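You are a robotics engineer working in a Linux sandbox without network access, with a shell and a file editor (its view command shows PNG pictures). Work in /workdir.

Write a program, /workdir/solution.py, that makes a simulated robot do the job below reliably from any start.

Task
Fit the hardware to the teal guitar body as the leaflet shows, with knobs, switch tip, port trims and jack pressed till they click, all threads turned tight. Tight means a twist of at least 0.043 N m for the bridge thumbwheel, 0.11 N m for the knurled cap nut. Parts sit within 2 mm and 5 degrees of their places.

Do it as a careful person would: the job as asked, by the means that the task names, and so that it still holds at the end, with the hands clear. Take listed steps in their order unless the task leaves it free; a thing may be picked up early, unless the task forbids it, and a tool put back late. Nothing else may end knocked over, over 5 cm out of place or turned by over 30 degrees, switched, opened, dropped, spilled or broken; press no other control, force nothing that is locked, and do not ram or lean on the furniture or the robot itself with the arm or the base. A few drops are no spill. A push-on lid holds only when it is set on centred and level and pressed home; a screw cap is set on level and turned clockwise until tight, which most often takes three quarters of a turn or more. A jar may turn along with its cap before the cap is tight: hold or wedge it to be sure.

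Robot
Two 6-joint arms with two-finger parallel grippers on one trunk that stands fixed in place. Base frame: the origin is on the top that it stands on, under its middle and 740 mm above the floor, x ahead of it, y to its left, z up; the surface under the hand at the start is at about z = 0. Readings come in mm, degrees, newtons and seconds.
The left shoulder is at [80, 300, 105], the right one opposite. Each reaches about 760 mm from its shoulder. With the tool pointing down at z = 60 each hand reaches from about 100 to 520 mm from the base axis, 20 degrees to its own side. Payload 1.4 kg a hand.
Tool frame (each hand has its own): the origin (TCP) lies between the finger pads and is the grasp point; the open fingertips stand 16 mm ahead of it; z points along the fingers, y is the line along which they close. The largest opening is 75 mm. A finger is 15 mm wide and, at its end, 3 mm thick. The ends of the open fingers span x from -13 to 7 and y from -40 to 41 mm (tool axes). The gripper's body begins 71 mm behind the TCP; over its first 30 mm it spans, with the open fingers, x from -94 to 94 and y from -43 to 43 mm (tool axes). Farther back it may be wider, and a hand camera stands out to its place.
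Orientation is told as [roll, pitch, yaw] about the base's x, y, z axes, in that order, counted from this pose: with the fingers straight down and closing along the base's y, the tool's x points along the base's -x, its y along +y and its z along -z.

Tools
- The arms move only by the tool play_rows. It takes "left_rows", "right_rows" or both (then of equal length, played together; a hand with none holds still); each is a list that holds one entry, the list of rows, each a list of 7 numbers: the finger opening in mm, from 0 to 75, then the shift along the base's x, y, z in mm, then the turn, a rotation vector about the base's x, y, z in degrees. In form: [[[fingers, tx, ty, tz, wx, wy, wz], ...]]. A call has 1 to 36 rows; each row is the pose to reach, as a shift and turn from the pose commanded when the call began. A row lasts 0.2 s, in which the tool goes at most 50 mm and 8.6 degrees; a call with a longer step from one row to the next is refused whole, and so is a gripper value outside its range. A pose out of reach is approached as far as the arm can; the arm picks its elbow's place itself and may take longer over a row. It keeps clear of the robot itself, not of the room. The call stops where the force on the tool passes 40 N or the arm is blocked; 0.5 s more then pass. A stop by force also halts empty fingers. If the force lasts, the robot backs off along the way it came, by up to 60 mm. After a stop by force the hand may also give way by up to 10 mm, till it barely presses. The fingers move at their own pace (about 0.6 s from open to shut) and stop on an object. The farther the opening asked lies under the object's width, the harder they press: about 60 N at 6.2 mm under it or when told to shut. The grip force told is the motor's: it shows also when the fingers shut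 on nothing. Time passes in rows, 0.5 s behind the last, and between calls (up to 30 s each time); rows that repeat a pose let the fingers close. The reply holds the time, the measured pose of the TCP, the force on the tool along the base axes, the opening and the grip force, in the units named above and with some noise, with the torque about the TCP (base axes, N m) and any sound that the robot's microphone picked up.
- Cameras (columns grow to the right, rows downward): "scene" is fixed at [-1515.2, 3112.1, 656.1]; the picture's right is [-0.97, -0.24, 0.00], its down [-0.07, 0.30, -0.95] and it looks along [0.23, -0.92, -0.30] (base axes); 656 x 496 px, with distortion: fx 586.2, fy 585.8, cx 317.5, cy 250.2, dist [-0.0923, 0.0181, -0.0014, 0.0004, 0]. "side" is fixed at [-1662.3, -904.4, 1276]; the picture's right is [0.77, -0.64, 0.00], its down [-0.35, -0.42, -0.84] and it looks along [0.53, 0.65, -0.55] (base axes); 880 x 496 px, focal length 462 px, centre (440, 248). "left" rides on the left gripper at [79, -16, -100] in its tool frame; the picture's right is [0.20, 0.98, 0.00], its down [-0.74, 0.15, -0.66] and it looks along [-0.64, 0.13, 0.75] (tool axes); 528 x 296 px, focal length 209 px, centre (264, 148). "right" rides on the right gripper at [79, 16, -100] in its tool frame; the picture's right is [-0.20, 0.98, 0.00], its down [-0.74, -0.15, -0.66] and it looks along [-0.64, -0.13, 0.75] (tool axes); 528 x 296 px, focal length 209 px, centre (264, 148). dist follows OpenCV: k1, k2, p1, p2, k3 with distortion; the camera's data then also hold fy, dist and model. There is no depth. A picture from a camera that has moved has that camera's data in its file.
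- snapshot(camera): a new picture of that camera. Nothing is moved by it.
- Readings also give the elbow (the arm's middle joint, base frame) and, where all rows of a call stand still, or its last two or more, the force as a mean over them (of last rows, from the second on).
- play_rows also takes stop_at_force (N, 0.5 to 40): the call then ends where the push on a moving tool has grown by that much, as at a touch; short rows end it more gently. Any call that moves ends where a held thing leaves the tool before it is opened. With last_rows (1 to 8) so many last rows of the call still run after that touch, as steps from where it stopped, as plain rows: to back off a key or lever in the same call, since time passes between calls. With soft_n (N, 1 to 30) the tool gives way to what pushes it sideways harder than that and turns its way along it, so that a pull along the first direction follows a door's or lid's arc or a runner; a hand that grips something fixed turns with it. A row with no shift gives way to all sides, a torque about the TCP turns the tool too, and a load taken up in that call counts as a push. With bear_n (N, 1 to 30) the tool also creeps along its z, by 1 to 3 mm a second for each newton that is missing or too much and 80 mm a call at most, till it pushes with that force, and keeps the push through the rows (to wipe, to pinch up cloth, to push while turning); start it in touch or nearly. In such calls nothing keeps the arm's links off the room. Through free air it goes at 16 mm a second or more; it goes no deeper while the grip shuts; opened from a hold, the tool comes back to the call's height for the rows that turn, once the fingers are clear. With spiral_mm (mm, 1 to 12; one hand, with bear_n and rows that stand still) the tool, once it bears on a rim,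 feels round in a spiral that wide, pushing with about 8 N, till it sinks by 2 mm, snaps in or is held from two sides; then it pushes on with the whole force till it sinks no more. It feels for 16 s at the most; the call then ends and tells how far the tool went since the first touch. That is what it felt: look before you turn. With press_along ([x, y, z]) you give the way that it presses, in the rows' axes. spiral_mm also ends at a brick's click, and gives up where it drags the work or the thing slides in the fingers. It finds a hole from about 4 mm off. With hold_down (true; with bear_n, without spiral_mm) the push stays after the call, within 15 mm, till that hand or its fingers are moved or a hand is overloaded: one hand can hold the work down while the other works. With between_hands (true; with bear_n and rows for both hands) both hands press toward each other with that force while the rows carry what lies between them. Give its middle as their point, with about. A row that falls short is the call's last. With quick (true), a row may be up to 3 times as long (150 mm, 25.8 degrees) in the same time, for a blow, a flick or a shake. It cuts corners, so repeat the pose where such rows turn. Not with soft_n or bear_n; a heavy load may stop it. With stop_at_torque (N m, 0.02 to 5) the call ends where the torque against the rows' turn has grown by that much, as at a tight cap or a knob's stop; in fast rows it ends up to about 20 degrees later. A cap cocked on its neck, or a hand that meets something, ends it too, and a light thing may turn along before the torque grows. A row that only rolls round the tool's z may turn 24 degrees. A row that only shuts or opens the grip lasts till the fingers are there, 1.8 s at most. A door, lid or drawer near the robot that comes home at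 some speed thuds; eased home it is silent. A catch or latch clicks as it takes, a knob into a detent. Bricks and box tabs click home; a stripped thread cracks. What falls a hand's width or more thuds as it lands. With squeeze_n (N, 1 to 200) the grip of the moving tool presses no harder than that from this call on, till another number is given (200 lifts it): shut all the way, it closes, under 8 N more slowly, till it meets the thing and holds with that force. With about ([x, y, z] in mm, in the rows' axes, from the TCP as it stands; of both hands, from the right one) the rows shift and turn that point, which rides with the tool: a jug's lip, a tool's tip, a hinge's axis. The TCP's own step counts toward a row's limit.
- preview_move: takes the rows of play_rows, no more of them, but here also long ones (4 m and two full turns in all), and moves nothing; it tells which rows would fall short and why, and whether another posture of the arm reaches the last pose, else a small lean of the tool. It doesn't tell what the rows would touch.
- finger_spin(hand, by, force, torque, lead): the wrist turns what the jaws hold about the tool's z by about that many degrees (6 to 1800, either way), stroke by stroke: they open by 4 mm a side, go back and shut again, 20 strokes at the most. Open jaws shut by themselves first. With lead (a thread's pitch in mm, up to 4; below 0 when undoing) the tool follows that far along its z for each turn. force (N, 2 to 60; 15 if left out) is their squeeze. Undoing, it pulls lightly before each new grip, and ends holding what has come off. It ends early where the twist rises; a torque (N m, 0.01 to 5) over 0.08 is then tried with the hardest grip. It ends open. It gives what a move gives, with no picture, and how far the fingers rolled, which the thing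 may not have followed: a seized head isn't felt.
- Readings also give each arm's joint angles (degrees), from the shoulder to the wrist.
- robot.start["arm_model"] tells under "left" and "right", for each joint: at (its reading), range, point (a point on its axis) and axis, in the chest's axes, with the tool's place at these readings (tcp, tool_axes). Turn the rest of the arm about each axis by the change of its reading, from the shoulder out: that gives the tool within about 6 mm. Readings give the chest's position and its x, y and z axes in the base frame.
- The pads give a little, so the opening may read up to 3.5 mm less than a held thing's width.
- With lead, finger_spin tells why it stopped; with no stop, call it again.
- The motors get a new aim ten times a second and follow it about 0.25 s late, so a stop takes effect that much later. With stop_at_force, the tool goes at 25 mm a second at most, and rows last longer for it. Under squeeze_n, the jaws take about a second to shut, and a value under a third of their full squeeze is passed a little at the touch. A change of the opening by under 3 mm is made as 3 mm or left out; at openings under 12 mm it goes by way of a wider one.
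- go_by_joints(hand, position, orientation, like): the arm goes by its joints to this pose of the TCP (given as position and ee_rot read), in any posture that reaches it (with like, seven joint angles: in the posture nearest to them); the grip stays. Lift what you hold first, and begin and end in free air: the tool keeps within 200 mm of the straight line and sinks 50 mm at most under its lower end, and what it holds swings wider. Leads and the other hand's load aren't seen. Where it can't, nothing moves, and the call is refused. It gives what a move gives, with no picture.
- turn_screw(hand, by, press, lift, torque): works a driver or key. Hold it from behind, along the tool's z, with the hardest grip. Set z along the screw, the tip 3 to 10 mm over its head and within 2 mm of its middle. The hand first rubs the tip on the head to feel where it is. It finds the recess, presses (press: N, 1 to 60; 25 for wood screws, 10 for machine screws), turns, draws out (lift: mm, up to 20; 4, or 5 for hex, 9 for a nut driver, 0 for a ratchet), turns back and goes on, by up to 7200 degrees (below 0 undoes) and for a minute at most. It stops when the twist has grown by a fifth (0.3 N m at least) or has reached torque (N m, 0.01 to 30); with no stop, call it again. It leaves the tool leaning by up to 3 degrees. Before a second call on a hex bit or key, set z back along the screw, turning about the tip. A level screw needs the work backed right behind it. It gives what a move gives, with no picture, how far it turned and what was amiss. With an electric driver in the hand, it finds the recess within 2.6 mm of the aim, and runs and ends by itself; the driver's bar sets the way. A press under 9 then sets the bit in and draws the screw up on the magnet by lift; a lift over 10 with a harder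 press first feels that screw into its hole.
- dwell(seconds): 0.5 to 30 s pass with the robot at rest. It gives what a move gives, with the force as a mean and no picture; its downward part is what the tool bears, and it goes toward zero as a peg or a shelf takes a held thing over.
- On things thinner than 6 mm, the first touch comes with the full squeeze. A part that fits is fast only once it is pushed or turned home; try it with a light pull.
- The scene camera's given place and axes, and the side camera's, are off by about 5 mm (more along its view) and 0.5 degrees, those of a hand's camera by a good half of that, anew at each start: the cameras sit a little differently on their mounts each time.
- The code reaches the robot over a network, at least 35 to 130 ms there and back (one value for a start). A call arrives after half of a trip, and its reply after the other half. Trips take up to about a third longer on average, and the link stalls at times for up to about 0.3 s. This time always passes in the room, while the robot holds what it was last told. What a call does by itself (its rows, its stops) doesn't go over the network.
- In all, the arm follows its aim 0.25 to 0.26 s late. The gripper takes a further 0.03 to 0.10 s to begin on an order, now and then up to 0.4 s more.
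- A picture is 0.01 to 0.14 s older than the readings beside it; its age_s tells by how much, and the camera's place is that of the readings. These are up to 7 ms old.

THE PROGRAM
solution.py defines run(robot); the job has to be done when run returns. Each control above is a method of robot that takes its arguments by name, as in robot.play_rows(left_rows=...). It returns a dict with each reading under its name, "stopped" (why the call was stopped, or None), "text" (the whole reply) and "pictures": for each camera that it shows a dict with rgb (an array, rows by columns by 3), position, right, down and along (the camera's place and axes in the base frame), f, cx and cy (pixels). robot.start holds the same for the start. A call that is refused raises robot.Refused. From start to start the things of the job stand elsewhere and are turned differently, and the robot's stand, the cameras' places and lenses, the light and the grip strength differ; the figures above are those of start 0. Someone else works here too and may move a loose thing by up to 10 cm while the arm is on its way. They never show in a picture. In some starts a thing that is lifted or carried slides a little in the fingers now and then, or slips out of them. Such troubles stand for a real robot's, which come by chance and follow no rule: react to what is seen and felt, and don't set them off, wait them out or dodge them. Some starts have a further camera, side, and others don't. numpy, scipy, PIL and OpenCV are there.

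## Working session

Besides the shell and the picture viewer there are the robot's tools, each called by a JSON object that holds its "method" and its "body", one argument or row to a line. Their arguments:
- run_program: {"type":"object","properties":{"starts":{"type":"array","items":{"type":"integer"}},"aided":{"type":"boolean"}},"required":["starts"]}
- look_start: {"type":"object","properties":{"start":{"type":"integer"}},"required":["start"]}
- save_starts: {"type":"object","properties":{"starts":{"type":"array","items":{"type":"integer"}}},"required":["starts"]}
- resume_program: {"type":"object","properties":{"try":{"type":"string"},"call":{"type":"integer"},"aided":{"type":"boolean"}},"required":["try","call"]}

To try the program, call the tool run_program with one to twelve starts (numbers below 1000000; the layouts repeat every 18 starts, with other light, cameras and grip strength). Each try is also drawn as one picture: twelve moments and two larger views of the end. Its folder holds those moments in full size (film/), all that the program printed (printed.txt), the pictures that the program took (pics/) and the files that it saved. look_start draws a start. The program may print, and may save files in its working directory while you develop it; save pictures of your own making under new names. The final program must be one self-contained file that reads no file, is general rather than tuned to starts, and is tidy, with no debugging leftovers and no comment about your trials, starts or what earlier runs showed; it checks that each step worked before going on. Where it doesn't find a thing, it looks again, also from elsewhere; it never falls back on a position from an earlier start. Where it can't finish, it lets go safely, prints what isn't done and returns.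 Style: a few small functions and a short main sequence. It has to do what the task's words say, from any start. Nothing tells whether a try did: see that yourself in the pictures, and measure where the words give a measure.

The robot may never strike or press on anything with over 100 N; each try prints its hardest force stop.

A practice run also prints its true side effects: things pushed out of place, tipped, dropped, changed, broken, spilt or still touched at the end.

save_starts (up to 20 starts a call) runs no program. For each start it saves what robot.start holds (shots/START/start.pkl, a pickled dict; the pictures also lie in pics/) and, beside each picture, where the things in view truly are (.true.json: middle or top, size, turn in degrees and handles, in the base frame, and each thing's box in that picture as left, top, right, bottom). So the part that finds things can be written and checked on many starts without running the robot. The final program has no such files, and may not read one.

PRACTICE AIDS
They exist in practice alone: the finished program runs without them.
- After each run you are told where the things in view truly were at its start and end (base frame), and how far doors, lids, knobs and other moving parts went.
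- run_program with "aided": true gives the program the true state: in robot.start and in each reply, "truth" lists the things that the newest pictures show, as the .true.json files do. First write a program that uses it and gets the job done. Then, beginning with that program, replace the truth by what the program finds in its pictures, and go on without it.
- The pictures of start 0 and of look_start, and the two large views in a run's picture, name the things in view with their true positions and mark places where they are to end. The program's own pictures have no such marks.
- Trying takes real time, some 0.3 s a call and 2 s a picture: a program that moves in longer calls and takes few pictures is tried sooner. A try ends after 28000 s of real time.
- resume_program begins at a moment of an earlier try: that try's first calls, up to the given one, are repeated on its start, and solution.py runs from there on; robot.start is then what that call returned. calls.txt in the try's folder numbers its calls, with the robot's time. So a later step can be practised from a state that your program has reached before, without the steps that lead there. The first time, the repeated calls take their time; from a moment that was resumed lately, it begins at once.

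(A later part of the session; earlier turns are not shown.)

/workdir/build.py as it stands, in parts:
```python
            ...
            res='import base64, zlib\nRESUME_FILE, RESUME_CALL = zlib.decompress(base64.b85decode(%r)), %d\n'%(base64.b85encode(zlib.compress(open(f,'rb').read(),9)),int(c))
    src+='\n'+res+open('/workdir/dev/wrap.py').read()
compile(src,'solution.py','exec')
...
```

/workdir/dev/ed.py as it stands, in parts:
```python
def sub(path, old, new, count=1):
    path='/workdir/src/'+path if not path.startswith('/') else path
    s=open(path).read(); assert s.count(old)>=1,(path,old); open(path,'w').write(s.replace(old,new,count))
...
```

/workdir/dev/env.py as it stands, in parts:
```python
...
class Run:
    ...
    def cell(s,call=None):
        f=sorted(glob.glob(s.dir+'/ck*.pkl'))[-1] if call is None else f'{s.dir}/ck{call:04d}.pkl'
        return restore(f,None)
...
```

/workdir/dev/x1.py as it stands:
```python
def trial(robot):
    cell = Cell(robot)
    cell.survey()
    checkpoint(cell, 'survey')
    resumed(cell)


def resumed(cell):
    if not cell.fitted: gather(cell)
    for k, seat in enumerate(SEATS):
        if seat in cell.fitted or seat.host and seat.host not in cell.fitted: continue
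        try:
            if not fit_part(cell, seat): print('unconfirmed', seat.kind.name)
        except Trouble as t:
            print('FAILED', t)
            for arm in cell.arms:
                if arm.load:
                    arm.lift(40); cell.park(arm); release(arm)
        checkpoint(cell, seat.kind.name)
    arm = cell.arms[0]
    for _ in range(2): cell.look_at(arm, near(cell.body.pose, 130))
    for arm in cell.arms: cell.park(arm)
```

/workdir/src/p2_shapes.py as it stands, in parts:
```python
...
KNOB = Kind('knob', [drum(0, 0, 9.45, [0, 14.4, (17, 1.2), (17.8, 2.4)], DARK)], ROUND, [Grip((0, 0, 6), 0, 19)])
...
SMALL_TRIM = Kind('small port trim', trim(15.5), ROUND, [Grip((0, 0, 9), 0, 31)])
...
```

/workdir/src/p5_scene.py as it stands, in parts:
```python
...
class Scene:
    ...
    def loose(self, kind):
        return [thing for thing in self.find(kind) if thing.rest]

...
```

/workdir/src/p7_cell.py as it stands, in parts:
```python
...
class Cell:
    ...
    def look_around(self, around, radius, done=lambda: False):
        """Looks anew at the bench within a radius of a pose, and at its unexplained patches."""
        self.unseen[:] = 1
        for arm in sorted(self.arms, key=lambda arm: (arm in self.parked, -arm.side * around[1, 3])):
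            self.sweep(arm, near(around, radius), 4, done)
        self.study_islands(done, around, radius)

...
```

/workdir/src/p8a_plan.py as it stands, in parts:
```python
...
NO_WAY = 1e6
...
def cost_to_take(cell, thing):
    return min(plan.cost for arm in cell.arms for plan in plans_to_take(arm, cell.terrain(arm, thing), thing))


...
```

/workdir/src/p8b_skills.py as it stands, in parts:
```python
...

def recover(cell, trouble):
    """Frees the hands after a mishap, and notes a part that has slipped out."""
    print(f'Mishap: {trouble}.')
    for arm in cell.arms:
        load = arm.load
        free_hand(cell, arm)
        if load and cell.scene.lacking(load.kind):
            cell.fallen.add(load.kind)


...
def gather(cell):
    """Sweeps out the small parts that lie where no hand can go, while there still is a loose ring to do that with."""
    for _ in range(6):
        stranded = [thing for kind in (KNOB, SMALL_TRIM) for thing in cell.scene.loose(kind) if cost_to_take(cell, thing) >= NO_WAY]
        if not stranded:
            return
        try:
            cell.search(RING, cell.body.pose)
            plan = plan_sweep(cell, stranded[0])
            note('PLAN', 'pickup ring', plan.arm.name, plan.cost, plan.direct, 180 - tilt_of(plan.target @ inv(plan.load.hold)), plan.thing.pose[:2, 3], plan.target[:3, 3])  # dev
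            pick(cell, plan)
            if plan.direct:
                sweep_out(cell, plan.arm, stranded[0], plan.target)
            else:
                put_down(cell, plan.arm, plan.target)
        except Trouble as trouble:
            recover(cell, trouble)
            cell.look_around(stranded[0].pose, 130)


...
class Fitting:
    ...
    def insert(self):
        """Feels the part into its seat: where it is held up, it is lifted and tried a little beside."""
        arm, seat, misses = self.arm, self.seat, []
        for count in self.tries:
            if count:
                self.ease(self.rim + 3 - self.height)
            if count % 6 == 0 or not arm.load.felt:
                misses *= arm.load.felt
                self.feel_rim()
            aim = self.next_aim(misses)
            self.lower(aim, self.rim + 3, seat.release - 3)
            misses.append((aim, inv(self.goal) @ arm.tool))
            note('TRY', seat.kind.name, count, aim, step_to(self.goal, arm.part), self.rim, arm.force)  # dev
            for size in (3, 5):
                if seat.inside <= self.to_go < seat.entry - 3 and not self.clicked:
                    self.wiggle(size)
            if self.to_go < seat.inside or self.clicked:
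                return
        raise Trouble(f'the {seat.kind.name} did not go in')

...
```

```bash
cd /workdir; cat src/p2_shapes.py
```

```text
# ------------------------------------------------------------------------------------ shapes

# An edge's tone: how its inside differs from its outside in log brightness, redness and blueness,
# on the bench and on the teal lacquer.
ANY, LIGHT, DARK, GOLD, WARM, COOL = range(6)
TONES = np.array([[(0, 0, 0), (1, -0.5, 0.5), (-1, -1, 1), (0, 0.3, -0.7), (0, 0.7, 0), (0.3, -1, 1)],
                  [(0, 0, 0), (0.6, 0.7, 0), (-0.6, 0.7, 0), (0, 0.5, -0.5), (0, 0.7, 0), (0.2, 0.8, 0)]])
GLARE = np.array([0.3, -0.6, 0])


@dataclass
class Piece:
    """A convex solid or a flat mark. Its outline in a picture is an edge, unless tone is None."""
    points: np.ndarray
    tone: int
    solid: bool = True


def block(x, y, half_x, half_y, corner, profile, tone):
    """A box with round corners; profile lists heights, or (height, inset) pairs."""
    rings, arc = [], np.linspace(0, 90, 4 if corner < 4 else 8)
    angles = np.radians(np.concatenate([arc + 90 * k for k in range(4)]))
    signs = np.repeat([(1, 1), (-1, 1), (-1, -1), (1, -1)], len(arc), axis=0)
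    for level in profile:
        z, inset = level if isinstance(level, tuple) else (level, 0)
        ring = ((x, y) + signs * (half_x - corner, half_y - corner)
                + (corner - inset) * np.c_[np.cos(angles), np.sin(angles)])
        rings.append(np.c_[ring, np.full(len(ring), z)])
    return Piece(np.vstack(rings), tone, len(profile) > 1)


def drum(x, y, radius, profile, tone):
    return block(x, y, radius, radius, radius, profile, tone)


def shiny(piece):
    """A solid whose sides look like what is around it, so that only its top face makes an edge."""
    return [Piece(piece.points[piece.points[:, 2] == piece.points[:, 2].max()], piece.tone, False), Piece(piece.points, None)]


def poles(z, tone):
    return [drum(x, y, 2.4, [z], tone) for x, y in grid([-9.5, 9.5], range(-25, 26, 10))]


def trim(radius):
    return [drum(0, 0, radius, [(12, 1.2), 13.3, 13.9, (15, 1)], GOLD), drum(0, 0, radius - 3.2, [(0, 1), 1.5, 12], GOLD),
            drum(0, 0, radius - 5.8, [15], DARK)]


def sunk(shape, level):
    """What shows of a shape that is sunk into a surface at this height."""
    return [Piece(np.maximum(piece.points, (-999, -999, level)), piece.tone, piece.solid)
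            for piece in shape if piece.points[:, 2].max() > level]


@dataclass
class Grip:
    """Where the fingertips go on a part at rest, and how wide it is there; heading 0 closes along y."""
    point: tuple
    heading: float
    width: float
    cost: float = 0


@dataclass(eq=False)
class Kind:
    """A sort of thing. It looks the same in so many turns about its z axis."""
    name: str
    shape: list
    turns: int
    grips: list = field(default_factory=list)

    def __post_init__(self):
        self.points = np.vstack([piece.points for piece in self.shape])
        self.height, self.radius = self.points[:, 2].max(), norm(self.points[:, :2]).max()


def end_grips(y, z, width):
    return [Grip((0, end, z), 90, width, OFF_CENTRE) for end in (y, -y)]


ROUND = 24
OFF_CENTRE = 120   # the cost of a grip that only serves to bring a part nearer
BODY_TOP = 38
CAVITIES = [(0, 0), (0, -84)]
SLOT, JACK_HOLE = (-95.1, 48), (-137.1, 63)
LARGE_PORT, SMALL_PORTS = (108.1, 26), [(116.1, 65.1), (93.1, -18)]
POSTS, STUDS = [(37, 45), (-37, 45)], [(42, 100), (-42, 100)]
SHAFTS, LEVER = [(0, y) for y in (63.4, 32.4, 1.4, -29.6)], (0, -63.5)
OUTLINE = np.array([(129, -182), (110, -195), (-31, -183), (-98, -137), (-151, 6), (-160, 47), (-160, 74),
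                    (-153, 103), (-138, 130), (-116, 151), (-92, 163), (-56, 171), (38, 172), (114, 154),
                    (140, 138), (157, 119), (172, 85), (173, 45), (135, -167)])

BODY = Kind('guitar body', [
    *[block(*at, 35.7, 20, 3, [0], WARM) for at in CAVITIES], block(*SLOT, 12.8, 75.6, 5, [0], WARM),
    *[drum(*at, 12.3, [0], WARM) for at in SMALL_PORTS], drum(*LARGE_PORT, 16.3, [0], WARM),
    drum(*JACK_HOLE, 7.6, [0], ANY),
    *[drum(*at, 6.1, [0, 2.2], WARM) for at in POSTS], *[drum(*at, 2.1, [2.2, 20], None) for at in POSTS],
    *[drum(*at, 7.1, [0, 3.3], WARM) for at in STUDS], *[drum(*at, 3, [3.3, 20], None) for at in STUDS],
    Piece(np.array([(*at, z) for at in OUTLINE for z in (-BODY_TOP, -0.1)]), None)], 1)
BOARD = Kind('peg board', [*shiny(block(0, 0, 20, 125, 1, [0, 14], GOLD)), drum(0, 100, 7.5, [14], DARK),
                           *[drum(0, y, 3, [14, 25], None) for y in range(-100, 100, 40)]], 1)
PICKUP_GRIPS = [Grip((0, 0, 14), 90, 38), Grip((0, 0, 14), 0, 70, 60), *end_grips(14, 14, 38)]
BLACK = Kind('black pickup', [block(0, 0, 19, 34.8, 6, [2, 22.8], DARK), block(0, 0, 19, 35, 1, [0, 2], None),
                              *poles(23.1, LIGHT)], 2, PICKUP_GRIPS)
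SILVER = Kind('silver pickup', [*shiny(block(0, 0, 19.1, 35, 4.3, [0, 21.8], LIGHT)), *poles(22, DARK)], 2, PICKUP_GRIPS)
RING = Kind('pickup ring', [block(0, 0, 23, 45.5, 3.3, [7.8], LIGHT), block(0, 0, 19.55, 35.35, 2, [7.8], DARK),
                            *[block(x, 0, 1.7, 43, 1, [0, 7.8], None) for x in (21.3, -21.3)],
                            *[block(0, y, 22, 5.1, 1, [0, 7.8], None) for y in (40.4, -40.4)]], 2,
            [Grip((0, 0, 2), 90, 46), *end_grips(34, 2, 46),
             *[Grip((x, 40.4, 3), heading, 10, OFF_CENTRE) for x, heading in ((0, 0), (0, 180), (11, 0), (-11, 180))]])
TAILPIECE = Kind('tailpiece', [*shiny(block(0, 0, 9, 51, 9, [0, 8], COOL)), block(0, 0, 7.5, 30.5, 1.5, [8, 10.5, (12, 1.4)], None),
                               *[drum(0, y, 3.3, [8], DARK) for y in (42, -42)]], 2,
                 [Grip((0, 0, 2), 90, 18), *end_grips(22, 2, 18)])
BRIDGE = Kind('bridge', [*[block(0, 0, 6.5, 43.5, 6.5, levels, GOLD) for levels in ([8], [0, 8])],
                         block(0, 0, 3, 29, 1, [8, 12], None), *[drum(0, y, 2.2, [8], DARK) for y in (37, -37)]], 2,
              [Grip((0, 0, 2), 90, 13), *end_grips(24, 2, 13)])
PANEL = Kind('control panel', [
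    *shiny(block(0, 0, 17.5, 88, 17.5, [18, 20], COOL)),
    *[drum(*at, 11.8, [0, 18], None) for at in SHAFTS], block(*LEVER, 9, 11, 1, [0, 18], None),
    *[drum(*at, 2.9, [22.5, 33.5, (34.7, 1.2)], GOLD) for at in SHAFTS], *[drum(*at, 5.7, [20, 22.5], DARK) for at in SHAFTS],
    drum(*LEVER, 7.8, [20, 23], DARK), drum(*LEVER, 4.5, [23, 26], ANY), drum(*LEVER, 1.7, [26, 37], None)], 1,
    [Grip((*at, 24), heading, 6, OFF_CENTRE * (at != SHAFTS[2])) for at in SHAFTS[1:] for heading in range(0, 360, 30)])
KNOB = Kind('knob', [drum(0, 0, 9.45, [0, 14.4, (17, 1.2), (17.8, 2.4)], DARK)], ROUND, [Grip((0, 0, 6), 0, 19)])
NUT = Kind('cap nut', [drum(0, 0, 8, [0, 11.7, (13.8, 1)], ANY), drum(0, 0, 7, [13.8], ANY)], ROUND, [Grip((0, 0, 6), 0, 16)])
WHEEL = Kind('thumbwheel', [drum(0, 0, 8.8, [0, 5.5], GOLD), drum(0, 0, 2.7, [5.5], DARK), drum(0, 0, 8.8, [5.5], GOLD)], ROUND,
             [Grip((0, 0, 1), 0, 18)])
TIP = Kind('switch tip', [drum(0, 0, 4.9, [(0, 0.7), 9.6, 13.4, (16.3, 1.2), (17.1, 2.4)], GOLD)], ROUND,
           [Grip((0, 0, 4), 0, 10)])
JACK = Kind('jack', [drum(0, 0, 7.3, [(0, 0.8), 1.5, 21], ANY), drum(0, 0, 11, [21, 23.5], ANY),
                     drum(0, 0, 7.5, [23.5, 29.5], ANY), drum(0, 0, 2.9, [29.5], DARK)], ROUND, [Grip((0, 0, 18), 0, 22)])
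LARGE_TRIM = Kind('large port trim', trim(19.5), ROUND, [Grip((0, 0, 9), 0, 39)])
SMALL_TRIM = Kind('small port trim', trim(15.5), ROUND, [Grip((0, 0, 9), 0, 31)])
PEGS = [(kind, flat(0, y, 20)) for kind, y in zip((WHEEL, WHEEL, NUT, NUT, TIP), range(-100, 100, 40))]
COLOURS = {BOARD: (0.45, 0.24, -0.38), BLACK: (-0.42, 0.04, -0.04), SILVER: (0.35, 0.06, -0.07), RING: (0.2, 0.15, -0.2),
           TAILPIECE: (0.33, 0.05, -0.08), BRIDGE: (0.34, 0.17, -0.5), PANEL: (0.33, 0.04, -0.07), KNOB: (-0.6, 0.11, -0.08),
           NUT: (0.15, 0.1, -0.1), WHEEL: (0.4, 0.2, -0.5), TIP: (0.2, 0.43, -0.75), JACK: (0.1, 0.09, -0.09),
           LARGE_TRIM: (0, 0.15, -0.38), SMALL_TRIM: (0, 0.15, -0.38)}
STOCK = {BOARD: 1, BLACK: 1, SILVER: 1, RING: 2, TAILPIECE: 1, BRIDGE: 1, PANEL: 1, KNOB: 4, JACK: 1,
         LARGE_TRIM: 1, SMALL_TRIM: 2}


@dataclass(eq=False)
class Rest:
    """A way in which a kind of thing lies, with the grips that it then offers; an overturned one has its own look."""
    kind: Kind
    pose: np.ndarray
    turns: int
    grips: list
    look: list = None


def overturned(kind, roll, turns, *girths):
    """The rest of a part that has rolled about its y axis; a girth gives a point of it, a heading and its width there."""
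    points = carry(pose(turn=(0, roll, 0)), kind.points)
    T = pose((-(points[:, 0].min() + points[:, 0].max()) / 2, 0, -points[:, 2].min()), (0, roll, 0))
    solids = [Piece(carry(T, piece.points).round(2), piece.tone or ANY) for piece in kind.shape if piece.solid]
    look = [piece for solid in solids for piece in (shiny(solid) if kind in (SILVER, TAILPIECE) else [solid])]
    grips = [Grip(carry(T, point) - (0, 0, 4), heading + turn, width) for point, heading, width in girths for turn in (0, 180)]
    return Rest(kind, T, turns, grips, look)


UPRIGHTS = {kind: Rest(kind, np.eye(4), kind.turns, kind.grips) for kind in (*STOCK, NUT, WHEEL, TIP)}
LYING_JACK = Rest(JACK, flat(z=9.7) @ pose(turn=(0, 80.5, 0)) @ flat(z=-15), 1,
                  [*[Grip((7.2, 0, 5.5), heading, 22) for heading in (0, 180)],
                   *[Grip((0, 0, 3), heading, 31, OFF_CENTRE) for heading in (90, 270)]])
FLIPPED = {**{kind: overturned(kind, 180, 2, ((0, 0, 10), 0, 70)) for kind in (BLACK, SILVER)},
           **{kind: overturned(kind, 180, 2, *[((0, y, 4.5), 90, kind.grips[0].width) for y in (0, 20, -20)])
              for kind in (TAILPIECE, BRIDGE)}}
RESTS = [
    *UPRIGHTS.values(), LYING_JACK, *FLIPPED.values(),
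    *[overturned(kind, 90, 1, ((0, 0, 11), 0, 70), ((-5, 0, 11), 90, 22)) for kind in (BLACK, SILVER)],
    *[overturned(kind, 90, 1, *[((0, y, 6), 90, 12) for y in (0, 20, -20)]) for kind in (TAILPIECE, BRIDGE)],
    *[overturned(PANEL, roll, 1, *[((*at, 30), 0, 6) for at in SHAFTS[1:]]) for roll in (71, -71)],
    *[overturned(kind, 73, 1, ((0, 0, 13.5), 0, 2 * kind.radius)) for kind in (LARGE_TRIM, SMALL_TRIM)],
    *[overturned(kind, 180, ROUND, ((0, 0, 4), 0, 2 * kind.radius - 6.4)) for kind in (LARGE_TRIM, SMALL_TRIM)]]

# A finger in sections across z; each has its corners on the camera's side and on the far side.
FINGER = np.array([[(5.9, 0, 14.3), (5.9, 3, 14.3), (-6.3, 0, 14.3), (-6.3, 3, 14.3)],
                   [(5.8, 0, -11.2), (5.8, 7.3, -11.2), (-27.4, 0.6, -11.2), (-27.4, 7.3, -11.2)],
                   [(5.8, 3.1, -55), (5.8, 25.5, -55), (-69.6, 3.9, -55), (-69.6, 15, -55)]])
FINGERTIP = 16


def hand_shape(gap):
    """The fingers and the palm, as the hand's camera sees them."""
    finger, root = FINGER + (0, gap / 2, 0), grid([-70, 8], gap / 2 + np.array([3, 29]), [-53, -75])
    return [*[Piece(np.vstack(finger[k:k + 2]) * (1, side, 1), DARK) for side in (1, -1) for k in (0, 1)],
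            *[Piece(root * (1, side, 1), None) for side in (1, -1)], Piece(grid([-94, -3], [-62, 62], [-85, -61]), None)]


@cache
def finger_points(*gaps):
    """Points all over the fingers, at each of these openings."""
    points = []
    for z in (FINGERTIP, 12, 8, 4, 0, -5, -10, -15, -21, -27, -34, -41, -48, -55):
        near, far = np.transpose([np.interp(-z, -FINGER[:, 0, 2], c) for c in FINGER.reshape(3, 12).T]).reshape(2, 2, 3)
        points.append(np.linspace(near, far, 5).reshape(-1, 3) * (1, 1, 0) + (0, 0, z))
    return np.vstack([(np.vstack(points) + (0, gap / 2, 0)) * (1, side, 1) for gap in gaps for side in (1, -1)])


@cache
def palm_points(side):
    """Points all over the gripper's body and its camera, which sits to one side."""
    across = side + np.linspace(-22, 22, 4)
    return np.vstack([grid(np.linspace(-94, 10, 7), np.linspace(-45, 45, 7), [-65, -100]),
                      grid([30, 55], across, [-100]), grid([80, 98], across, [-86]), grid([113], across, [-103, -125]),
                      grid([-80, -44, -8], [-35, 0, 35], [-130, -165, -200])])
```

```bash
cd /workdir; cat > /tmp/e.py <<'EOF'
import sys; sys.path.insert(0,'/workdir/dev')
from ed import *
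f='/workdir/src/p8b_skills.py'
sub(f,"""    for _ in range(6):
        stranded = [thing for kind in (KNOB, SMALL_TRIM) for thing in cell.scene.loose(kind) if cost_to_take(cell, thing) >= NO_WAY]
        if not stranded:
            return
""","""    mishaps = 0
    for _ in range(6):
        stranded = [thing for kind in (KNOB, SMALL_TRIM) for thing in cell.scene.loose(kind) if cost_to_take(cell, thing) >= NO_WAY]
        if not stranded or mishaps == 3:
            return
""")
sub(f,"""            recover(cell, trouble)
            cell.look_around(stranded[0].pose, 130)
""","""            mishaps += 1
            recover(cell, trouble)
            cell.look_around(stranded[0].pose, 130)
""")
sub(f,"seat.inside <= self.to_go < seat.entry - 3 and","seat.inside <= self.to_go < seat.entry - 2.3 and")
EOF
cat dev/ed.py; python3 /tmp/e.py; python3 build.py dev dev/x1.py; cp -r src src_v7
```

```text
def sub(path, old, new, count=1):
    path='/workdir/src/'+path if not path.startswith('/') else path
    s=open(path).read(); assert s.count(old)>=1,(path,old); open(path,'w').write(s.replace(old,new,count))
def between(path, a, b, new):
    path='/workdir/src/'+path
    s=open(path).read(); i=s.index(a); j=s.index(b,i) if b else len(s); open(path,'w').write(s[:i]+new+s[j:])
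2545 lines 126696 bytes
```

{"method": "run_program", "body": {
  "starts": [102,103,104,105,106,107,108,109,110,111,112,113]
}}

```text
start 102: the program ran to its end; ended at 2712 s after 1922 calls; force stops 0; side effects: none; picture: runs/029_start102/film.png
truly, at the start (base frame, mm): open black pickup middle [58.0, -494.0, 12.0], turned -22.0 degrees; pickup ring middle [290.0, -537.0, 4.0], turned -98.0 degrees; pickup ring middle [143.0, -698.0, 4.0], turned 5.0 degrees; silver tailpiece middle [120.0, 79.0, 6.0], turned -1.0 degrees; control panel middle [463.0, 233.0, 18.0], turned 171.0 degrees; black knob middle [380.0, 62.0, 9.0], turned 46.0 degrees; black knob middle [443.0, 89.0, 9.0], turned 116.0 degrees; amber switch tip middle [444.0, -700.0, 29.0], turned -88.0 degrees; jack socket middle [417.0, -517.0, 10.0], turned -5.0 degrees; large port trim middle [464.0, -30.0, 8.0], turned 118.0 degrees; small port trim middle [390.0, -81.0, 8.0], turned -14.0 degrees; teal guitar body middle [358.0, -299.0, 29.0], turned -90.0 degrees; hardware leaflet middle [637.0, -278.0, 133.0], turned -90.0 degrees; peg board middle [384.0, -702.0, 13.0], turned -88.0 degrees
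truly, at the end (base frame, mm): open black pickup middle [351.0, -287.0, 40.0], turned 90.0 degrees; covered silver pickup middle [351.0, -372.0, 40.0], turned 90.0 degrees; pickup ring middle [351.0, -287.0, 42.0], turned -90.0 degrees; pickup ring middle [350.0, -372.0, 42.0], turned 90.0 degrees; gold bridge middle [351.0, -243.0, 52.0], turned 90.0 degrees; silver tailpiece middle [351.0, -188.0, 47.0], turned -90.0 degrees; control panel middle [256.0, -240.0, 39.0], turned -90.0 degrees; black knob middle [256.0, -207.0, 51.0], turned 166.0 degrees; black knob middle [256.0, -269.0, 51.0], turned 12.0 degrees; black knob middle [256.0, -176.0, 51.0], turned -168.0 degrees; black knob middle [256.0, -238.0, 51.0], turned 85.0 degrees; knurled cap nut middle [394.0, -187.0, 56.0], turned -179.0 degrees; bridge thumbwheel middle [315.0, -242.0, 43.0], turned -166.0 degrees; knurled cap nut middle [310.0, -187.0, 56.0], turned 177.0 degrees; amber switch tip middle [256.0, -303.0, 57.0], turned -165.0 degrees; jack socket middle [215.0, -224.0, 31.0], turned 106.0 degrees

start 103: the program ran to its end; ended at 2468 s after 1604 calls; force stops 0; side effects: none; picture: runs/029_start103/film.png
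truly, at the start (base frame, mm): open black pickup middle [475.0, -547.0, 12.0], turned 179.0 degrees; covered silver pickup middle [399.0, -631.0, 12.0], turned -110.0 degrees; pickup ring middle [61.0, -502.0, 4.0], turned -58.0 degrees; pickup ring middle [652.0, -567.0, 4.0], turned 62.0 degrees; gold bridge middle [148.0, 90.0, 6.0], turned -20.0 degrees; silver tailpiece middle [352.0, 230.0, 6.0], turned -140.0 degrees; control panel middle [361.0, -46.0, 18.0], turned 2.0 degrees; black knob middle [494.0, -55.0, 9.0], turned 79.0 degrees; jack socket middle [381.0, -542.0, 10.0], turned -51.0 degrees; large port trim middle [539.0, 124.0, 8.0], turned 50.0 degrees; small port trim middle [442.0, 221.0, 8.0], turned 89.0 degrees; teal guitar body middle [358.0, -299.0, 29.0], turned -90.0 degrees; hardware leaflet middle [638.0, -264.0, 133.0], turned -90.0 degrees
truly, at the end (base frame, mm): open black pickup middle [351.0, -288.0, 40.0], turned -90.0 degrees; covered silver pickup middle [351.0, -372.0, 40.0], turned -90.0 degrees; pickup ring middle [351.0, -372.0, 42.0], turned 90.0 degrees; pickup ring middle [351.0, -288.0, 42.0], turned 90.0 degrees; gold bridge middle [351.0, -243.0, 52.0], turned -90.0 degrees; silver tailpiece middle [351.0, -188.0, 47.0], turned 90.0 degrees; control panel middle [257.0, -240.0, 39.0], turned -90.0 degrees; black knob middle [257.0, -207.0, 51.0], turned -65.0 degrees; black knob middle [257.0, -176.0, 51.0], turned -55.0 degrees; black knob middle [257.0, -269.0, 51.0], turned -158.0 degrees; black knob middle [257.0, -238.0, 51.0], turned -72.0 degrees; knurled cap nut middle [310.0, -188.0, 56.0], turned 18.0 degrees; bridge thumbwheel middle [315.0, -243.0, 43.0], turned 0.0 degrees; knurled cap nut middle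 [394.0, -188.0, 56.0], turned -149.0 degrees; amber switch tip middle [257.0, -303.0, 56.0], turned -150.0 degrees; jack socket middle [215.0, -225.0, 31.0], turned 87.0 degrees

start 104: the program ran to its end; ended at 2306 s after 1565 calls; force stops 0; side effects: none; picture: runs/029_start104/film.png
truly, at the start (base frame, mm): open black pickup middle [127.0, -154.0, 12.0], turned 39.0 degrees; covered silver pickup middle [392.0, -398.0, 12.0], turned -113.0 degrees; pickup ring middle [285.0, -183.0, 4.0], turned -165.0 degrees; pickup ring middle [407.0, -162.0, 4.0], turned -97.0 degrees; gold bridge middle [557.0, 416.0, 6.0], turned 135.0 degrees; silver tailpiece middle [346.0, 320.0, 6.0], turned 91.0 degrees; control panel middle [374.0, 405.0, 18.0], turned 4.0 degrees; black knob middle [464.0, 454.0, 9.0], turned 78.0 degrees; black knob middle [399.0, 547.0, 9.0], turned -157.0 degrees; black knob middle [526.0, 351.0, 9.0], turned -48.0 degrees; knurled cap nut middle [345.0, -305.0, 27.0], turned -90.0 degrees; knurled cap nut middle [385.0, -305.0, 27.0], turned -90.0 degrees; amber switch tip middle [425.0, -305.0, 29.0], turned -90.0 degrees; small port trim middle [383.0, 631.0, 8.0], turned 143.0 degrees; large port trim middle [293.0, 497.0, 8.0], turned -102.0 degrees; small port trim middle [394.0, 495.0, 8.0], turned -168.0 degrees
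truly, at the end (base frame, mm): open black pickup middle [351.0, 114.0, 40.0], turned -90.0 degrees; covered silver pickup middle [352.0, 29.0, 40.0], turned -90.0 degrees; pickup ring middle [351.0, 114.0, 42.0], turned -90.0 degrees; pickup ring middle [352.0, 29.0, 42.0], turned -90.0 degrees; gold bridge middle [352.0, 158.0, 52.0], turned 90.0 degrees; silver tailpiece middle [351.0, 213.0, 47.0], turned 90.0 degrees; control panel middle [256.0, 161.0, 39.0], turned -90.0 degrees; black knob middle [256.0, 193.0, 51.0], turned -59.0 degrees; black knob middle [256.0, 224.0, 51.0], turned 47.0 degrees; black knob middle [256.0, 131.0, 51.0], turned 157.0 degrees; black knob middle [256.0, 162.0, 51.0], turned -170.0 degrees; knurled cap nut middle [393.0, 213.0, 56.0], turned 65.0 degrees; bridge thumbwheel middle [315.0, 158.0, 43.0], turned 149.0 degrees; knurled cap nut middle [309.0, 213.0, 56.0], turned 9.0 degrees; amber switch tip middle [256.0, 97.0, 56.0], turned -60.0 degrees; jack socket middle [215.0, 176.0, 31.0], turned 176.0 degrees

start 105: the program ran to its end; ended at 3001 s after 2269 calls; force stops 0; side effects: none; picture: runs/029_start105/film.png
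truly, at the start (base frame, mm): open black pickup middle [134.0, -23.0, 12.0], turned 101.0 degrees; covered silver pickup middle [289.0, -289.0, 12.0], turned -88.0 degrees; pickup ring middle [374.0, -68.0, 4.0], turned -13.0 degrees; pickup ring middle [471.0, -88.0, 4.0], turned -93.0 degrees; gold bridge middle [363.0, 547.0, 6.0], turned -37.0 degrees; silver tailpiece middle [449.0, 442.0, 6.0], turned 97.0 degrees; control panel middle [201.0, 616.0, 18.0], turned -109.0 degrees; black knob middle [282.0, 597.0, 9.0], turned 102.0 degrees; black knob middle [438.0, 675.0, 9.0], turned -132.0 degrees; black knob middle [652.0, 570.0, 9.0], turned -70.0 degrees; black knob middle [291.0, 503.0, 9.0], turned 167.0 degrees; knurled cap nut middle [359.0, -199.0, 27.0], turned -91.0 degrees; amber switch tip middle [399.0, -200.0, 29.0], turned -91.0 degrees; jack socket middle [399.0, -293.0, 10.0], turned -65.0 degrees; small port trim middle [445.0, 541.0, 8.0], turned -171.0 degrees; large port trim middle [491.0, 677.0, 8.0], turned -91.0 degrees
truly, at the end (base frame, mm): open black pickup middle [350.0, 211.0, 40.0], turned -90.0 degrees; covered silver pickup middle [351.0, 128.0, 40.0], turned -90.0 degrees; pickup ring middle [350.0, 212.0, 42.0], turned 91.0 degrees; pickup ring middle [351.0, 128.0, 42.0], turned 90.0 degrees; gold bridge middle [350.0, 257.0, 52.0], turned -90.0 degrees; silver tailpiece middle [350.0, 312.0, 47.0], turned 90.0 degrees; control panel middle [255.0, 259.0, 39.0], turned -90.0 degrees; black knob middle [254.0, 322.0, 51.0], turned 103.0 degrees; black knob middle [255.0, 260.0, 51.0], turned 168.0 degrees; black knob middle [255.0, 229.0, 51.0], turned -124.0 degrees; black knob middle [254.0, 291.0, 51.0],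 turned 168.0 degrees; bridge thumbwheel middle [387.0, 257.0, 43.0], turned 104.0 degrees; knurled cap nut middle [392.0, 312.0, 56.0], turned -41.0 degrees; bridge thumbwheel middle [313.0, 256.0, 43.0], turned -44.0 degrees; knurled cap nut middle [308.0, 311.0, 56.0], turned -102.0 degrees; jack socket middle [213.0, 274.0, 31.0], turned 114.0 degrees

start 106: the program ran to its end; ended at 2177 s after 1381 calls; force stops 0; side effects: none; picture: runs/029_start106/film.png
truly, at the start (base frame, mm): open black pickup middle [205.0, -553.0, 12.0], turned 83.0 degrees; covered silver pickup middle [119.0, -522.0, 12.0], turned 1.0 degrees; pickup ring middle [399.0, -557.0, 4.0], turned -148.0 degrees; pickup ring middle [554.0, -614.0, 4.0], turned -73.0 degrees; gold bridge middle [344.0, -82.0, 6.0], turned -88.0 degrees; silver tailpiece middle [513.0, 31.0, 6.0], turned 126.0 degrees; control panel middle [323.0, -14.0, 18.0], turned 3.0 degrees; jack socket middle [308.0, -814.0, 10.0], turned 13.0 degrees; large port trim middle [382.0, 87.0, 8.0], turned 175.0 degrees; teal guitar body middle [358.0, -299.0, 29.0], turned -90.0 degrees; hardware leaflet middle [642.0, -284.0, 133.0], turned -92.0 degrees; peg board middle [321.0, -704.0, 13.0], turned -89.0 degrees
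truly, at the end (base frame, mm): open black pickup middle [351.0, -288.0, 40.0], turned 90.0 degrees; covered silver pickup middle [351.0, -372.0, 40.0], turned 90.0 degrees; pickup ring middle [351.0, -287.0, 42.0], turned -90.0 degrees; pickup ring middle [351.0, -372.0, 42.0], turned -90.0 degrees; gold bridge middle [351.0, -243.0, 52.0], turned -90.0 degrees; silver tailpiece middle [351.0, -188.0, 47.0], turned -91.0 degrees; control panel middle [256.0, -240.0, 39.0], turned -90.0 degrees; black knob middle [256.0, -239.0, 51.0], turned -69.0 degrees; black knob middle [256.0, -270.0, 51.0], turned 174.0 degrees; black knob middle [256.0, -177.0, 51.0], turned -160.0 degrees; black knob middle [256.0, -208.0, 51.0], turned 172.0 degrees; knurled cap nut middle [394.0, -188.0, 56.0], turned -29.0 degrees; bridge thumbwheel middle [315.0, -243.0, 43.0], turned 72.0 degrees; knurled cap nut middle [310.0, -188.0, 56.0], turned 176.0 degrees; amber switch tip middle [256.0, -304.0, 57.0], turned -180.0 degrees; jack socket middle [215.0, -225.0, 31.0], turned 109.0 degrees

start 107: the program ran to its end; ended at 2637 s after 1772 calls; force stops 0; side effects: none; picture: runs/029_start107/film.png
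truly, at the start (base frame, mm): open black pickup middle [330.0, -434.0, 12.0], turned -22.0 degrees; covered silver pickup middle [502.0, -148.0, 12.0], turned -175.0 degrees; pickup ring middle [207.0, -163.0, 4.0], turned 38.0 degrees; gold bridge middle [287.0, 489.0, 6.0], turned 134.0 degrees; silver tailpiece middle [592.0, 571.0, 6.0], turned 101.0 degrees; control panel middle [385.0, 368.0, 18.0], turned -4.0 degrees; black knob middle [418.0, 309.0, 9.0], turned -175.0 degrees; black knob middle [515.0, 499.0, 9.0], turned 46.0 degrees; knurled cap nut middle [338.0, -301.0, 27.0], turned -93.0 degrees; knurled cap nut middle [378.0, -303.0, 27.0], turned -93.0 degrees; amber switch tip middle [418.0, -305.0, 29.0], turned -93.0 degrees; jack socket middle [478.0, -371.0, 10.0], turned 150.0 degrees; large port trim middle [268.0, 586.0, 8.0], turned -83.0 degrees; small port trim middle [429.0, 464.0, 8.0], turned 21.0 degrees; peg board middle [358.0, -302.0, 13.0], turned -93.0 degrees; teal guitar body middle [358.0, 101.0, 29.0], turned -90.0 degrees
truly, at the end (base frame, mm): open black pickup middle [352.0, 112.0, 40.0], turned 90.0 degrees; covered silver pickup middle [352.0, 29.0, 40.0], turned 90.0 degrees; pickup ring middle [352.0, 112.0, 42.0], turned 90.0 degrees; pickup ring middle [351.0, 30.0, 42.0], turned 90.0 degrees; gold bridge middle [352.0, 158.0, 52.0], turned 90.0 degrees; silver tailpiece middle [351.0, 213.0, 47.0], turned -90.0 degrees; control panel middle [256.0, 160.0, 39.0], turned -90.0 degrees; black knob middle [256.0, 162.0, 51.0], turned 1.0 degrees; black knob middle [255.0, 193.0, 51.0], turned -175.0 degrees; black knob middle [255.0, 224.0, 51.0], turned -62.0 degrees; black knob middle [256.0, 131.0, 51.0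], turned -76.0 degrees; bridge thumbwheel middle [388.0, 158.0, 43.0], turned 75.0 degrees; knurled cap nut middle [393.0, 213.0, 56.0], turned 77.0 degrees; bridge thumbwheel middle [314.0, 157.0, 43.0], turned -91.0 degrees; knurled cap nut middle [309.0, 212.0, 56.0], turned -16.0 degrees; amber switch tip middle [256.0, 97.0, 57.0], turned -59.0 degrees

start 108: the program ran to its end; ended at 2498 s after 1516 calls; force stops 0; side effects: none; picture: runs/029_start108/film.png
truly, at the start (base frame, mm): open black pickup middle [153.0, -444.0, 12.0], turned 109.0 degrees; covered silver pickup middle [405.0, -410.0, 12.0], turned 73.0 degrees; pickup ring middle [280.0, -615.0, 4.0], turned 174.0 degrees; pickup ring middle [548.0, -402.0, 4.0], turned -38.0 degrees; silver tailpiece middle [409.0, 131.0, 6.0], turned -75.0 degrees; control panel middle [301.0, 213.0, 18.0], turned 19.0 degrees; black knob middle [402.0, 300.0, 9.0], turned -96.0 degrees; knurled cap nut middle [326.0, -493.0, 27.0], turned -88.0 degrees; knurled cap nut middle [366.0, -492.0, 27.0], turned -88.0 degrees; amber switch tip middle [406.0, -491.0, 29.0], turned -88.0 degrees; large port trim middle [432.0, 372.0, 8.0], turned 90.0 degrees; peg board middle [346.0, -493.0, 13.0], turned -88.0 degrees; teal guitar body middle [358.0, -99.0, 29.0], turned -90.0 degrees; hardware leaflet middle [644.0, -100.0, 133.0], turned -90.0 degrees; lid middle [615.0, -650.0, 88.0], turned -90.0 degrees; biscuit tin middle [615.0, -650.0, 43.0], turned -90.0 degrees
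truly, at the end (base frame, mm): open black pickup middle [351.0, -88.0, 40.0], turned -90.0 degrees; covered silver pickup middle [351.0, -172.0, 40.0], turned 90.0 degrees; pickup ring middle [351.0, -171.0, 42.0], turned -90.0 degrees; pickup ring middle [351.0, -89.0, 42.0], turned -90.0 degrees; gold bridge middle [351.0, -43.0, 52.0], turned -90.0 degrees; silver tailpiece middle [352.0, 12.0, 47.0], turned -90.0 degrees; control panel middle [256.0, -41.0, 39.0], turned -90.0 degrees; black knob middle [256.0, -8.0, 51.0], turned 90.0 degrees; black knob middle [256.0, 23.0, 51.0], turned -113.0 degrees; black knob middle [256.0, -39.0, 51.0], turned 171.0 degrees; bridge thumbwheel middle [315.0, -43.0, 43.0], turned -60.0 degrees; knurled cap nut middle [309.0, 11.0, 56.0], turned -125.0 degrees; amber switch tip middle [256.0, -104.0, 57.0], turned 0.0 degrees; jack socket middle [215.0, -26.0, 31.0], turned 161.0 degrees; small port trim middle [467.0, -23.0, 34.0], turned -145.0 degrees; large port trim middle [460.0, -62.0, 34.0], turned -56.0 degrees
FAILED the knob could not be fitted

start 109: the program ran to its end; ended at 2632 s after 1935 calls; force stops 0; side effects: none; picture: runs/029_start109/film.png
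truly, at the start (base frame, mm): open black pickup middle [245.0, -358.0, 12.0], turned 2.0 degrees; covered silver pickup middle [395.0, -387.0, 12.0], turned 159.0 degrees; pickup ring middle [96.0, -457.0, 4.0], turned 33.0 degrees; pickup ring middle [448.0, -609.0, 4.0], turned -15.0 degrees; silver tailpiece middle [427.0, 125.0, 6.0], turned -77.0 degrees; control panel middle [511.0, 212.0, 18.0], turned 9.0 degrees; black knob middle [439.0, 414.0, 9.0], turned -47.0 degrees; black knob middle [552.0, 320.0, 9.0], turned 91.0 degrees; bridge thumbwheel middle [265.0, -505.0, 23.0], turned -90.0 degrees; knurled cap nut middle [345.0, -505.0, 27.0], turned -90.0 degrees; bridge thumbwheel middle [305.0, -505.0, 23.0], turned -90.0 degrees; knurled cap nut middle [385.0, -505.0, 27.0], turned -90.0 degrees; amber switch tip middle [425.0, -505.0, 29.0], turned -90.0 degrees; small port trim middle [485.0, 300.0, 8.0], turned 49.0 degrees; small port trim middle [341.0, 230.0, 8.0], turned 87.0 degrees; peg board middle [365.0, -505.0, 13.0], turned -90.0 degrees
truly, at the end (base frame, mm): open black pickup middle [352.0, -89.0, 40.0], turned -91.0 degrees; covered silver pickup middle [351.0, -173.0, 40.0], turned -90.0 degrees; pickup ring middle [351.0, -173.0, 42.0], turned -90.0 degrees; pickup ring middle [352.0, -89.0, 42.0], turned -92.0 degrees; gold bridge middle [352.0, -43.0, 51.0], turned -90.0 degrees; silver tailpiece middle [352.0, 11.0, 47.0], turned -90.0 degrees; control panel middle [256.0, -41.0, 39.0], turned -90.0 degrees; black knob middle [256.0, -8.0, 51.0], turned 160.0 degrees; black knob middle [256.0, -70.0, 51.0], turned 20.0 degrees; black knob middle [256.0, -39.0, 51.0], turned 156.0 degrees; black knob middle [256.0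, 23.0, 51.0], turned 151.0 degrees; bridge thumbwheel middle [399.0, -56.0, 41.0], turned -55.0 degrees; knurled cap nut middle [394.0, 11.0, 56.0], turned -91.0 degrees; bridge thumbwheel middle [315.0, -44.0, 43.0], turned -60.0 degrees; knurled cap nut middle [310.0, 11.0, 56.0], turned -95.0 degrees; jack socket middle [215.0, -26.0, 31.0], turned 134.0 degrees
unconfirmed thumbwheel

start 110: the program ran to its end; ended at 2395 s after 1591 calls; force stops 0; side effects: none; picture: runs/029_start110/film.png
truly, at the start (base frame, mm): open black pickup middle [283.0, -317.0, 12.0], turned 170.0 degrees; covered silver pickup middle [503.0, -266.0, 12.0], turned 168.0 degrees; pickup ring middle [330.0, -474.0, 4.0], turned -129.0 degrees; silver tailpiece middle [383.0, 272.0, 6.0], turned 90.0 degrees; control panel middle [565.0, 328.0, 18.0], turned -21.0 degrees; black knob middle [445.0, 533.0, 9.0], turned 73.0 degrees; black knob middle [459.0, 231.0, 9.0], turned -156.0 degrees; black knob middle [387.0, 498.0, 9.0], turned 96.0 degrees; bridge thumbwheel middle [359.0, -374.0, 23.0], turned -86.0 degrees; knurled cap nut middle [439.0, -368.0, 27.0], turned -86.0 degrees; bridge thumbwheel middle [399.0, -371.0, 23.0], turned -86.0 degrees; knurled cap nut middle [479.0, -365.0, 27.0], turned -86.0 degrees; amber switch tip middle [519.0, -362.0, 29.0], turned -86.0 degrees; small port trim middle [313.0, 407.0, 8.0], turned 51.0 degrees; large port trim middle [432.0, 438.0, 8.0], turned 2.0 degrees; peg board middle [459.0, -367.0, 13.0], turned -86.0 degrees
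truly, at the end (base frame, mm): open black pickup middle [351.0, 13.0, 40.0], turned 90.0 degrees; covered silver pickup middle [352.0, -72.0, 40.0], turned 90.0 degrees; pickup ring middle [352.0, -72.0, 42.0], turned 90.0 degrees; pickup ring middle [351.0, 13.0, 42.0], turned -90.0 degrees; gold bridge middle [351.0, 57.0, 52.0], turned -90.0 degrees; silver tailpiece middle [352.0, 112.0, 47.0], turned 90.0 degrees; control panel middle [258.0, 60.0, 39.0], turned -90.0 degrees; black knob middle [258.0, 61.0, 51.0], turned -47.0 degrees; black knob middle [258.0, 123.0, 51.0], turned 180.0 degrees; black knob middle [258.0, 92.0, 51.0], turned 178.0 degrees; black knob middle [258.0, 30.0, 51.0], turned -55.0 degrees; knurled cap nut middle [394.0, 112.0, 56.0], turned 19.0 degrees; bridge thumbwheel middle [315.0, 57.0, 43.0], turned 59.0 degrees; knurled cap nut middle [310.0, 112.0, 56.0], turned 31.0 degrees; amber switch tip middle [258.0, -4.0, 57.0], turned -164.0 degrees; small port trim middle [445.0, -6.0, 34.0], turned -10.0 degrees

start 111: the program ran to its end; ended at 2142 s after 1413 calls; force stops 0; side effects: none; picture: runs/029_start111/film.png
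truly, at the start (base frame, mm): open black pickup middle [160.0, -724.0, 12.0], turned 75.0 degrees; covered silver pickup middle [392.0, -541.0, 12.0], turned -177.0 degrees; pickup ring middle [196.0, -561.0, 4.0], turned -118.0 degrees; pickup ring middle [559.0, -597.0, 4.0], turned -76.0 degrees; gold bridge middle [291.0, -92.0, 6.0], turned 90.0 degrees; silver tailpiece middle [133.0, 73.0, 6.0], turned 129.0 degrees; control panel middle [363.0, -23.0, 18.0], turned 5.0 degrees; black knob middle [285.0, 168.0, 9.0], turned 126.0 degrees; black knob middle [415.0, 193.0, 9.0], turned 16.0 degrees; black knob middle [112.0, -19.0, 9.0], turned -145.0 degrees; black knob middle [483.0, 6.0, 9.0], turned 170.0 degrees; bridge thumbwheel middle [265.0, -705.0, 23.0], turned -90.0 degrees; knurled cap nut middle [345.0, -705.0, 27.0], turned -90.0 degrees; bridge thumbwheel middle [305.0, -705.0, 23.0], turned -90.0 degrees; knurled cap nut middle [385.0, -705.0, 27.0], turned -90.0 degrees; jack socket middle [222.0, -655.0, 10.0], turned -70.0 degrees
truly, at the end (base frame, mm): open black pickup middle [351.0, -287.0, 40.0], turned 90.0 degrees; covered silver pickup middle [352.0, -371.0, 40.0], turned -90.0 degrees; pickup ring middle [350.0, -287.0, 42.0], turned -90.0 degrees; pickup ring middle [351.0, -371.0, 42.0], turned -90.0 degrees; gold bridge middle [351.0, -242.0, 52.0], turned 90.0 degrees; silver tailpiece middle [351.0, -187.0, 47.0], turned 90.0 degrees; control panel middle [255.0, -240.0, 39.0], turned -90.0 degrees; black knob middle [255.0, -238.0, 51.0], turned -148.0 degrees; black knob middle [255.0, -269.0, 51.0], turned -18.0 degrees; black knob middle [255.0, -176.0, 51.0], turned 141.0 degrees; black knob middle [255.0, -207.0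, 51.0], turned -73.0 degrees; bridge thumbwheel middle [388.0, -242.0, 43.0], turned -16.0 degrees; knurled cap nut middle [393.0, -187.0, 56.0], turned 107.0 degrees; bridge thumbwheel middle [314.0, -242.0, 43.0], turned -166.0 degrees; knurled cap nut middle [309.0, -187.0, 56.0], turned -166.0 degrees; amber switch tip middle [256.0, -303.0, 56.0], turned -44.0 degrees

start 112: the program ran to its end; ended at 2316 s after 1595 calls; force stops 0; side effects: none; picture: runs/029_start112/film.png
truly, at the start (base frame, mm): open black pickup middle [126.0, 13.0, 12.0], turned 39.0 degrees; covered silver pickup middle [419.0, -82.0, 12.0], turned -20.0 degrees; pickup ring middle [334.0, -302.0, 4.0], turned 64.0 degrees; pickup ring middle [564.0, -87.0, 4.0], turned -49.0 degrees; gold bridge middle [291.0, 486.0, 6.0], turned -60.0 degrees; silver tailpiece middle [322.0, 593.0, 6.0], turned -85.0 degrees; control panel middle [383.0, 758.0, 18.0], turned 28.0 degrees; black knob middle [463.0, 601.0, 9.0], turned -67.0 degrees; black knob middle [123.0, 553.0, 9.0], turned 37.0 degrees; black knob middle [427.0, 497.0, 9.0], turned 108.0 degrees; black knob middle [508.0, 450.0, 9.0], turned -48.0 degrees; knurled cap nut middle [362.0, -181.0, 27.0], turned -84.0 degrees; amber switch tip middle [401.0, -177.0, 29.0], turned -84.0 degrees; jack socket middle [423.0, -269.0, 10.0], turned -16.0 degrees; small port trim middle [182.0, 461.0, 8.0], turned -27.0 degrees; large port trim middle [555.0, 616.0, 8.0], turned -101.0 degrees
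truly, at the end (base frame, mm): open black pickup middle [352.0, 212.0, 40.0], turned 90.0 degrees; covered silver pickup middle [352.0, 128.0, 40.0], turned -90.0 degrees; pickup ring middle [352.0, 212.0, 42.0], turned -90.0 degrees; pickup ring middle [352.0, 128.0, 42.0], turned 90.0 degrees; gold bridge middle [353.0, 257.0, 52.0], turned -90.0 degrees; silver tailpiece middle [353.0, 312.0, 47.0], turned -90.0 degrees; control panel middle [257.0, 260.0, 39.0], turned -90.0 degrees; black knob middle [257.0, 230.0, 51.0], turned -120.0 degrees; black knob middle [257.0, 292.0, 51.0], turned 49.0 degrees; black knob middle [258.0, 323.0, 51.0], turned 21.0 degrees; black knob middle [257.0, 261.0, 51.0], turned 146.0 degrees; bridge thumbwheel middle [390.0, 256.0, 43.0], turned -165.0 degrees; knurled cap nut middle [395.0, 311.0, 56.0], turned 3.0 degrees; bridge thumbwheel middle [316.0, 256.0, 43.0], turned -47.0 degrees; knurled cap nut middle [311.0, 311.0, 56.0], turned -13.0 degrees; amber switch tip middle [257.0, 196.0, 57.0], turned -91.0 degrees

start 113: the program ran to its end; ended at 3322 s after 2455 calls; force stops 0; side effects: none; picture: runs/029_start113/film.png
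truly, at the start (base frame, mm): open black pickup middle [646.0, -126.0, 12.0], turned 42.0 degrees; covered silver pickup middle [129.0, -44.0, 12.0], turned 44.0 degrees; pickup ring middle [311.0, -80.0, 4.0], turned -32.0 degrees; pickup ring middle [435.0, -126.0, 4.0], turned -126.0 degrees; gold bridge middle [553.0, 472.0, 6.0], turned -92.0 degrees; silver tailpiece middle [547.0, 641.0, 6.0], turned 76.0 degrees; control panel middle [405.0, 458.0, 18.0], turned -5.0 degrees; black knob middle [482.0, 528.0, 9.0], turned -166.0 degrees; amber switch tip middle [367.0, -236.0, 29.0], turned -91.0 degrees; jack socket middle [448.0, -316.0, 10.0], turned -32.0 degrees; teal guitar body middle [358.0, 201.0, 29.0], turned -90.0 degrees; peg board middle [307.0, -234.0, 13.0], turned -91.0 degrees; lid middle [615.0, -350.0, 88.0], turned -90.0 degrees; biscuit tin middle [615.0, -350.0, 43.0], turned -90.0 degrees; hardware leaflet middle [639.0, 200.0, 133.0], turned -91.0 degrees
truly, at the end (base frame, mm): open black pickup middle [351.0, 213.0, 40.0], turned -90.0 degrees; covered silver pickup middle [352.0, 129.0, 40.0], turned -90.0 degrees; pickup ring middle [350.0, 213.0, 42.0], turned 90.0 degrees; pickup ring middle [352.0, 129.0, 42.0], turned -91.0 degrees; gold bridge middle [351.0, 258.0, 52.0], turned -90.0 degrees; silver tailpiece middle [351.0, 313.0, 47.0], turned 90.0 degrees; control panel middle [255.0, 260.0, 39.0], turned -90.0 degrees; black knob middle [255.0, 324.0, 51.0], turned -171.0 degrees; black knob middle [255.0, 293.0, 51.0], turned -108.0 degrees; black knob middle [256.0, 231.0, 51.0], turned -92.0 degrees; black knob middle [255.0, 262.0, 51.0], turned -84.0 degrees; bridge thumbwheel middle [388.0, 258.0, 43.0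], turned -46.0 degrees; knurled cap nut middle [393.0, 313.0, 56.0], turned -120.0 degrees; bridge thumbwheel middle [314.0, 258.0, 43.0], turned -39.0 degrees; knurled cap nut middle [309.0, 313.0, 56.0], turned -20.0 degrees; small port trim middle [467.0, 278.0, 34.0], turned 56.0 degrees
unconfirmed switch tip
```

```bash
cd /workdir; for s in 102 103 104 105 106 107 108 109 110 111 112 113; do echo "== $s snaps: $(grep -c "snap" runs/029_start$s/log.txt)"; grep "PRINT\|HUNT\|SHOVE\|SWEEP" runs/029_start$s/log.txt | cut -c1-130 | sed 's/PRINT Mishap: //; s/; the commanded.*//' | tr '\n' '|' | cut -c1-1500; echo; done; cat runs/029_start102/printed.txt | head; ls runs/029_start102 | head -40 | tr '\n' ' '
```

```text
== 102 snaps: 9
329 the silver pickup did not go in.|660 the silver pickup did not go in.|

== 103 snaps: 9
1080 the jack is gone.|1385 the large port trim did not go in.|

== 104 snaps: 9
87 the right arm was stopped: stopped in row 8 (right hand): the held thing left the tool|93 HUNT black pickup 2 0.79 [148.1 -101.7 -0.00] 0.00 0.00 False|

== 105 snaps: 9
295 something is in the way of the tailpiece.|1761 the jack did not go in.|2134 the small port trim did not go in.|

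== 106 snaps: 9

== 107 snaps: 9
479 the pickup ring did not go in.|1381 the knob is gone.|

== 108 snaps: 8
119 the knob is not where it was.|131 a knob is out of reach.|137 a knob is out of reach.|152 the right arm was stopped: stopped in row 5 (right hand): the held thing left the tool|156 HUNT black pickup 1 0.64 [156.5 -443.4 -0.00] 0.00 0.00 False|1151 SHOVE knob 1000000.0 ()|1151 the knob is out of reach.|1160 SHOVE knob 1000000.0 ()|1160 the knob is out of reach.|1175 SHOVE knob 1000000.0 ()|1175 the knob is out of reach.|1183 SHOVE knob 1000000.0 ()|1183 the knob is out of reach.|1189 SHOVE knob 1000000.0 ()|1189 the knob is out of reach.|1201 SHOVE knob 1000000.0 ()|1201 the knob is out of reach.|1201 PRINT FAILED the knob could not be fitted|

== 109 snaps: 9
674 the fingers did not close well on the thumbwheel.|684 the fingers did not close well on the thumbwheel.|692 the fingers did not close well on the thumbwheel.|694 PRINT unconfirmed thumbwheel|1357 the jack did not go in.|1855 the small port trim did not go in.|

== 110 snaps: 8
1016 the knob was moved.|

== 111 snaps: 9
218 the pickup ring is not where it was.|

== 112 snaps: 9
376 HUNT cap nut 8 0.26 [248.6 315.5 38.0] 0.00 0.00 True|1003 the left hand is held up.|1167 the knob was moved.|

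== 113 snaps: 8
924 the left arm was stopped: stopped in row 5 (left hand): the held thing left the tool|942 HUNT control panel 8 0.38 [400.5 467.1 11.2] 71.0 71.0 True|962 HUNT control panel 2 0.73 [90.8 702.0 0.00] 0.00 0.00 False|1269 the left hand is held up.|1540 PRINT unconfirmed switch tip|1933 the jack did not go in.|2156 the jack did not go in.|

calls.txt ck0090.pkl ck0132.pkl ck0711.pkl ck0759.pkl ck0800.pkl ck0847.pkl ck0980.pkl ck1112.pkl ck1211.pkl ck1303.pkl ck1366.pkl ck1432.pkl ck1477.pkl ck1520.pkl ck1559.pkl ck1606.pkl ck1665.pkl ck1728.pkl ck1787.pkl ck1846.pkl ck1913.pkl film film.png log.pkl log.txt pics printed.txt solution.py 
```

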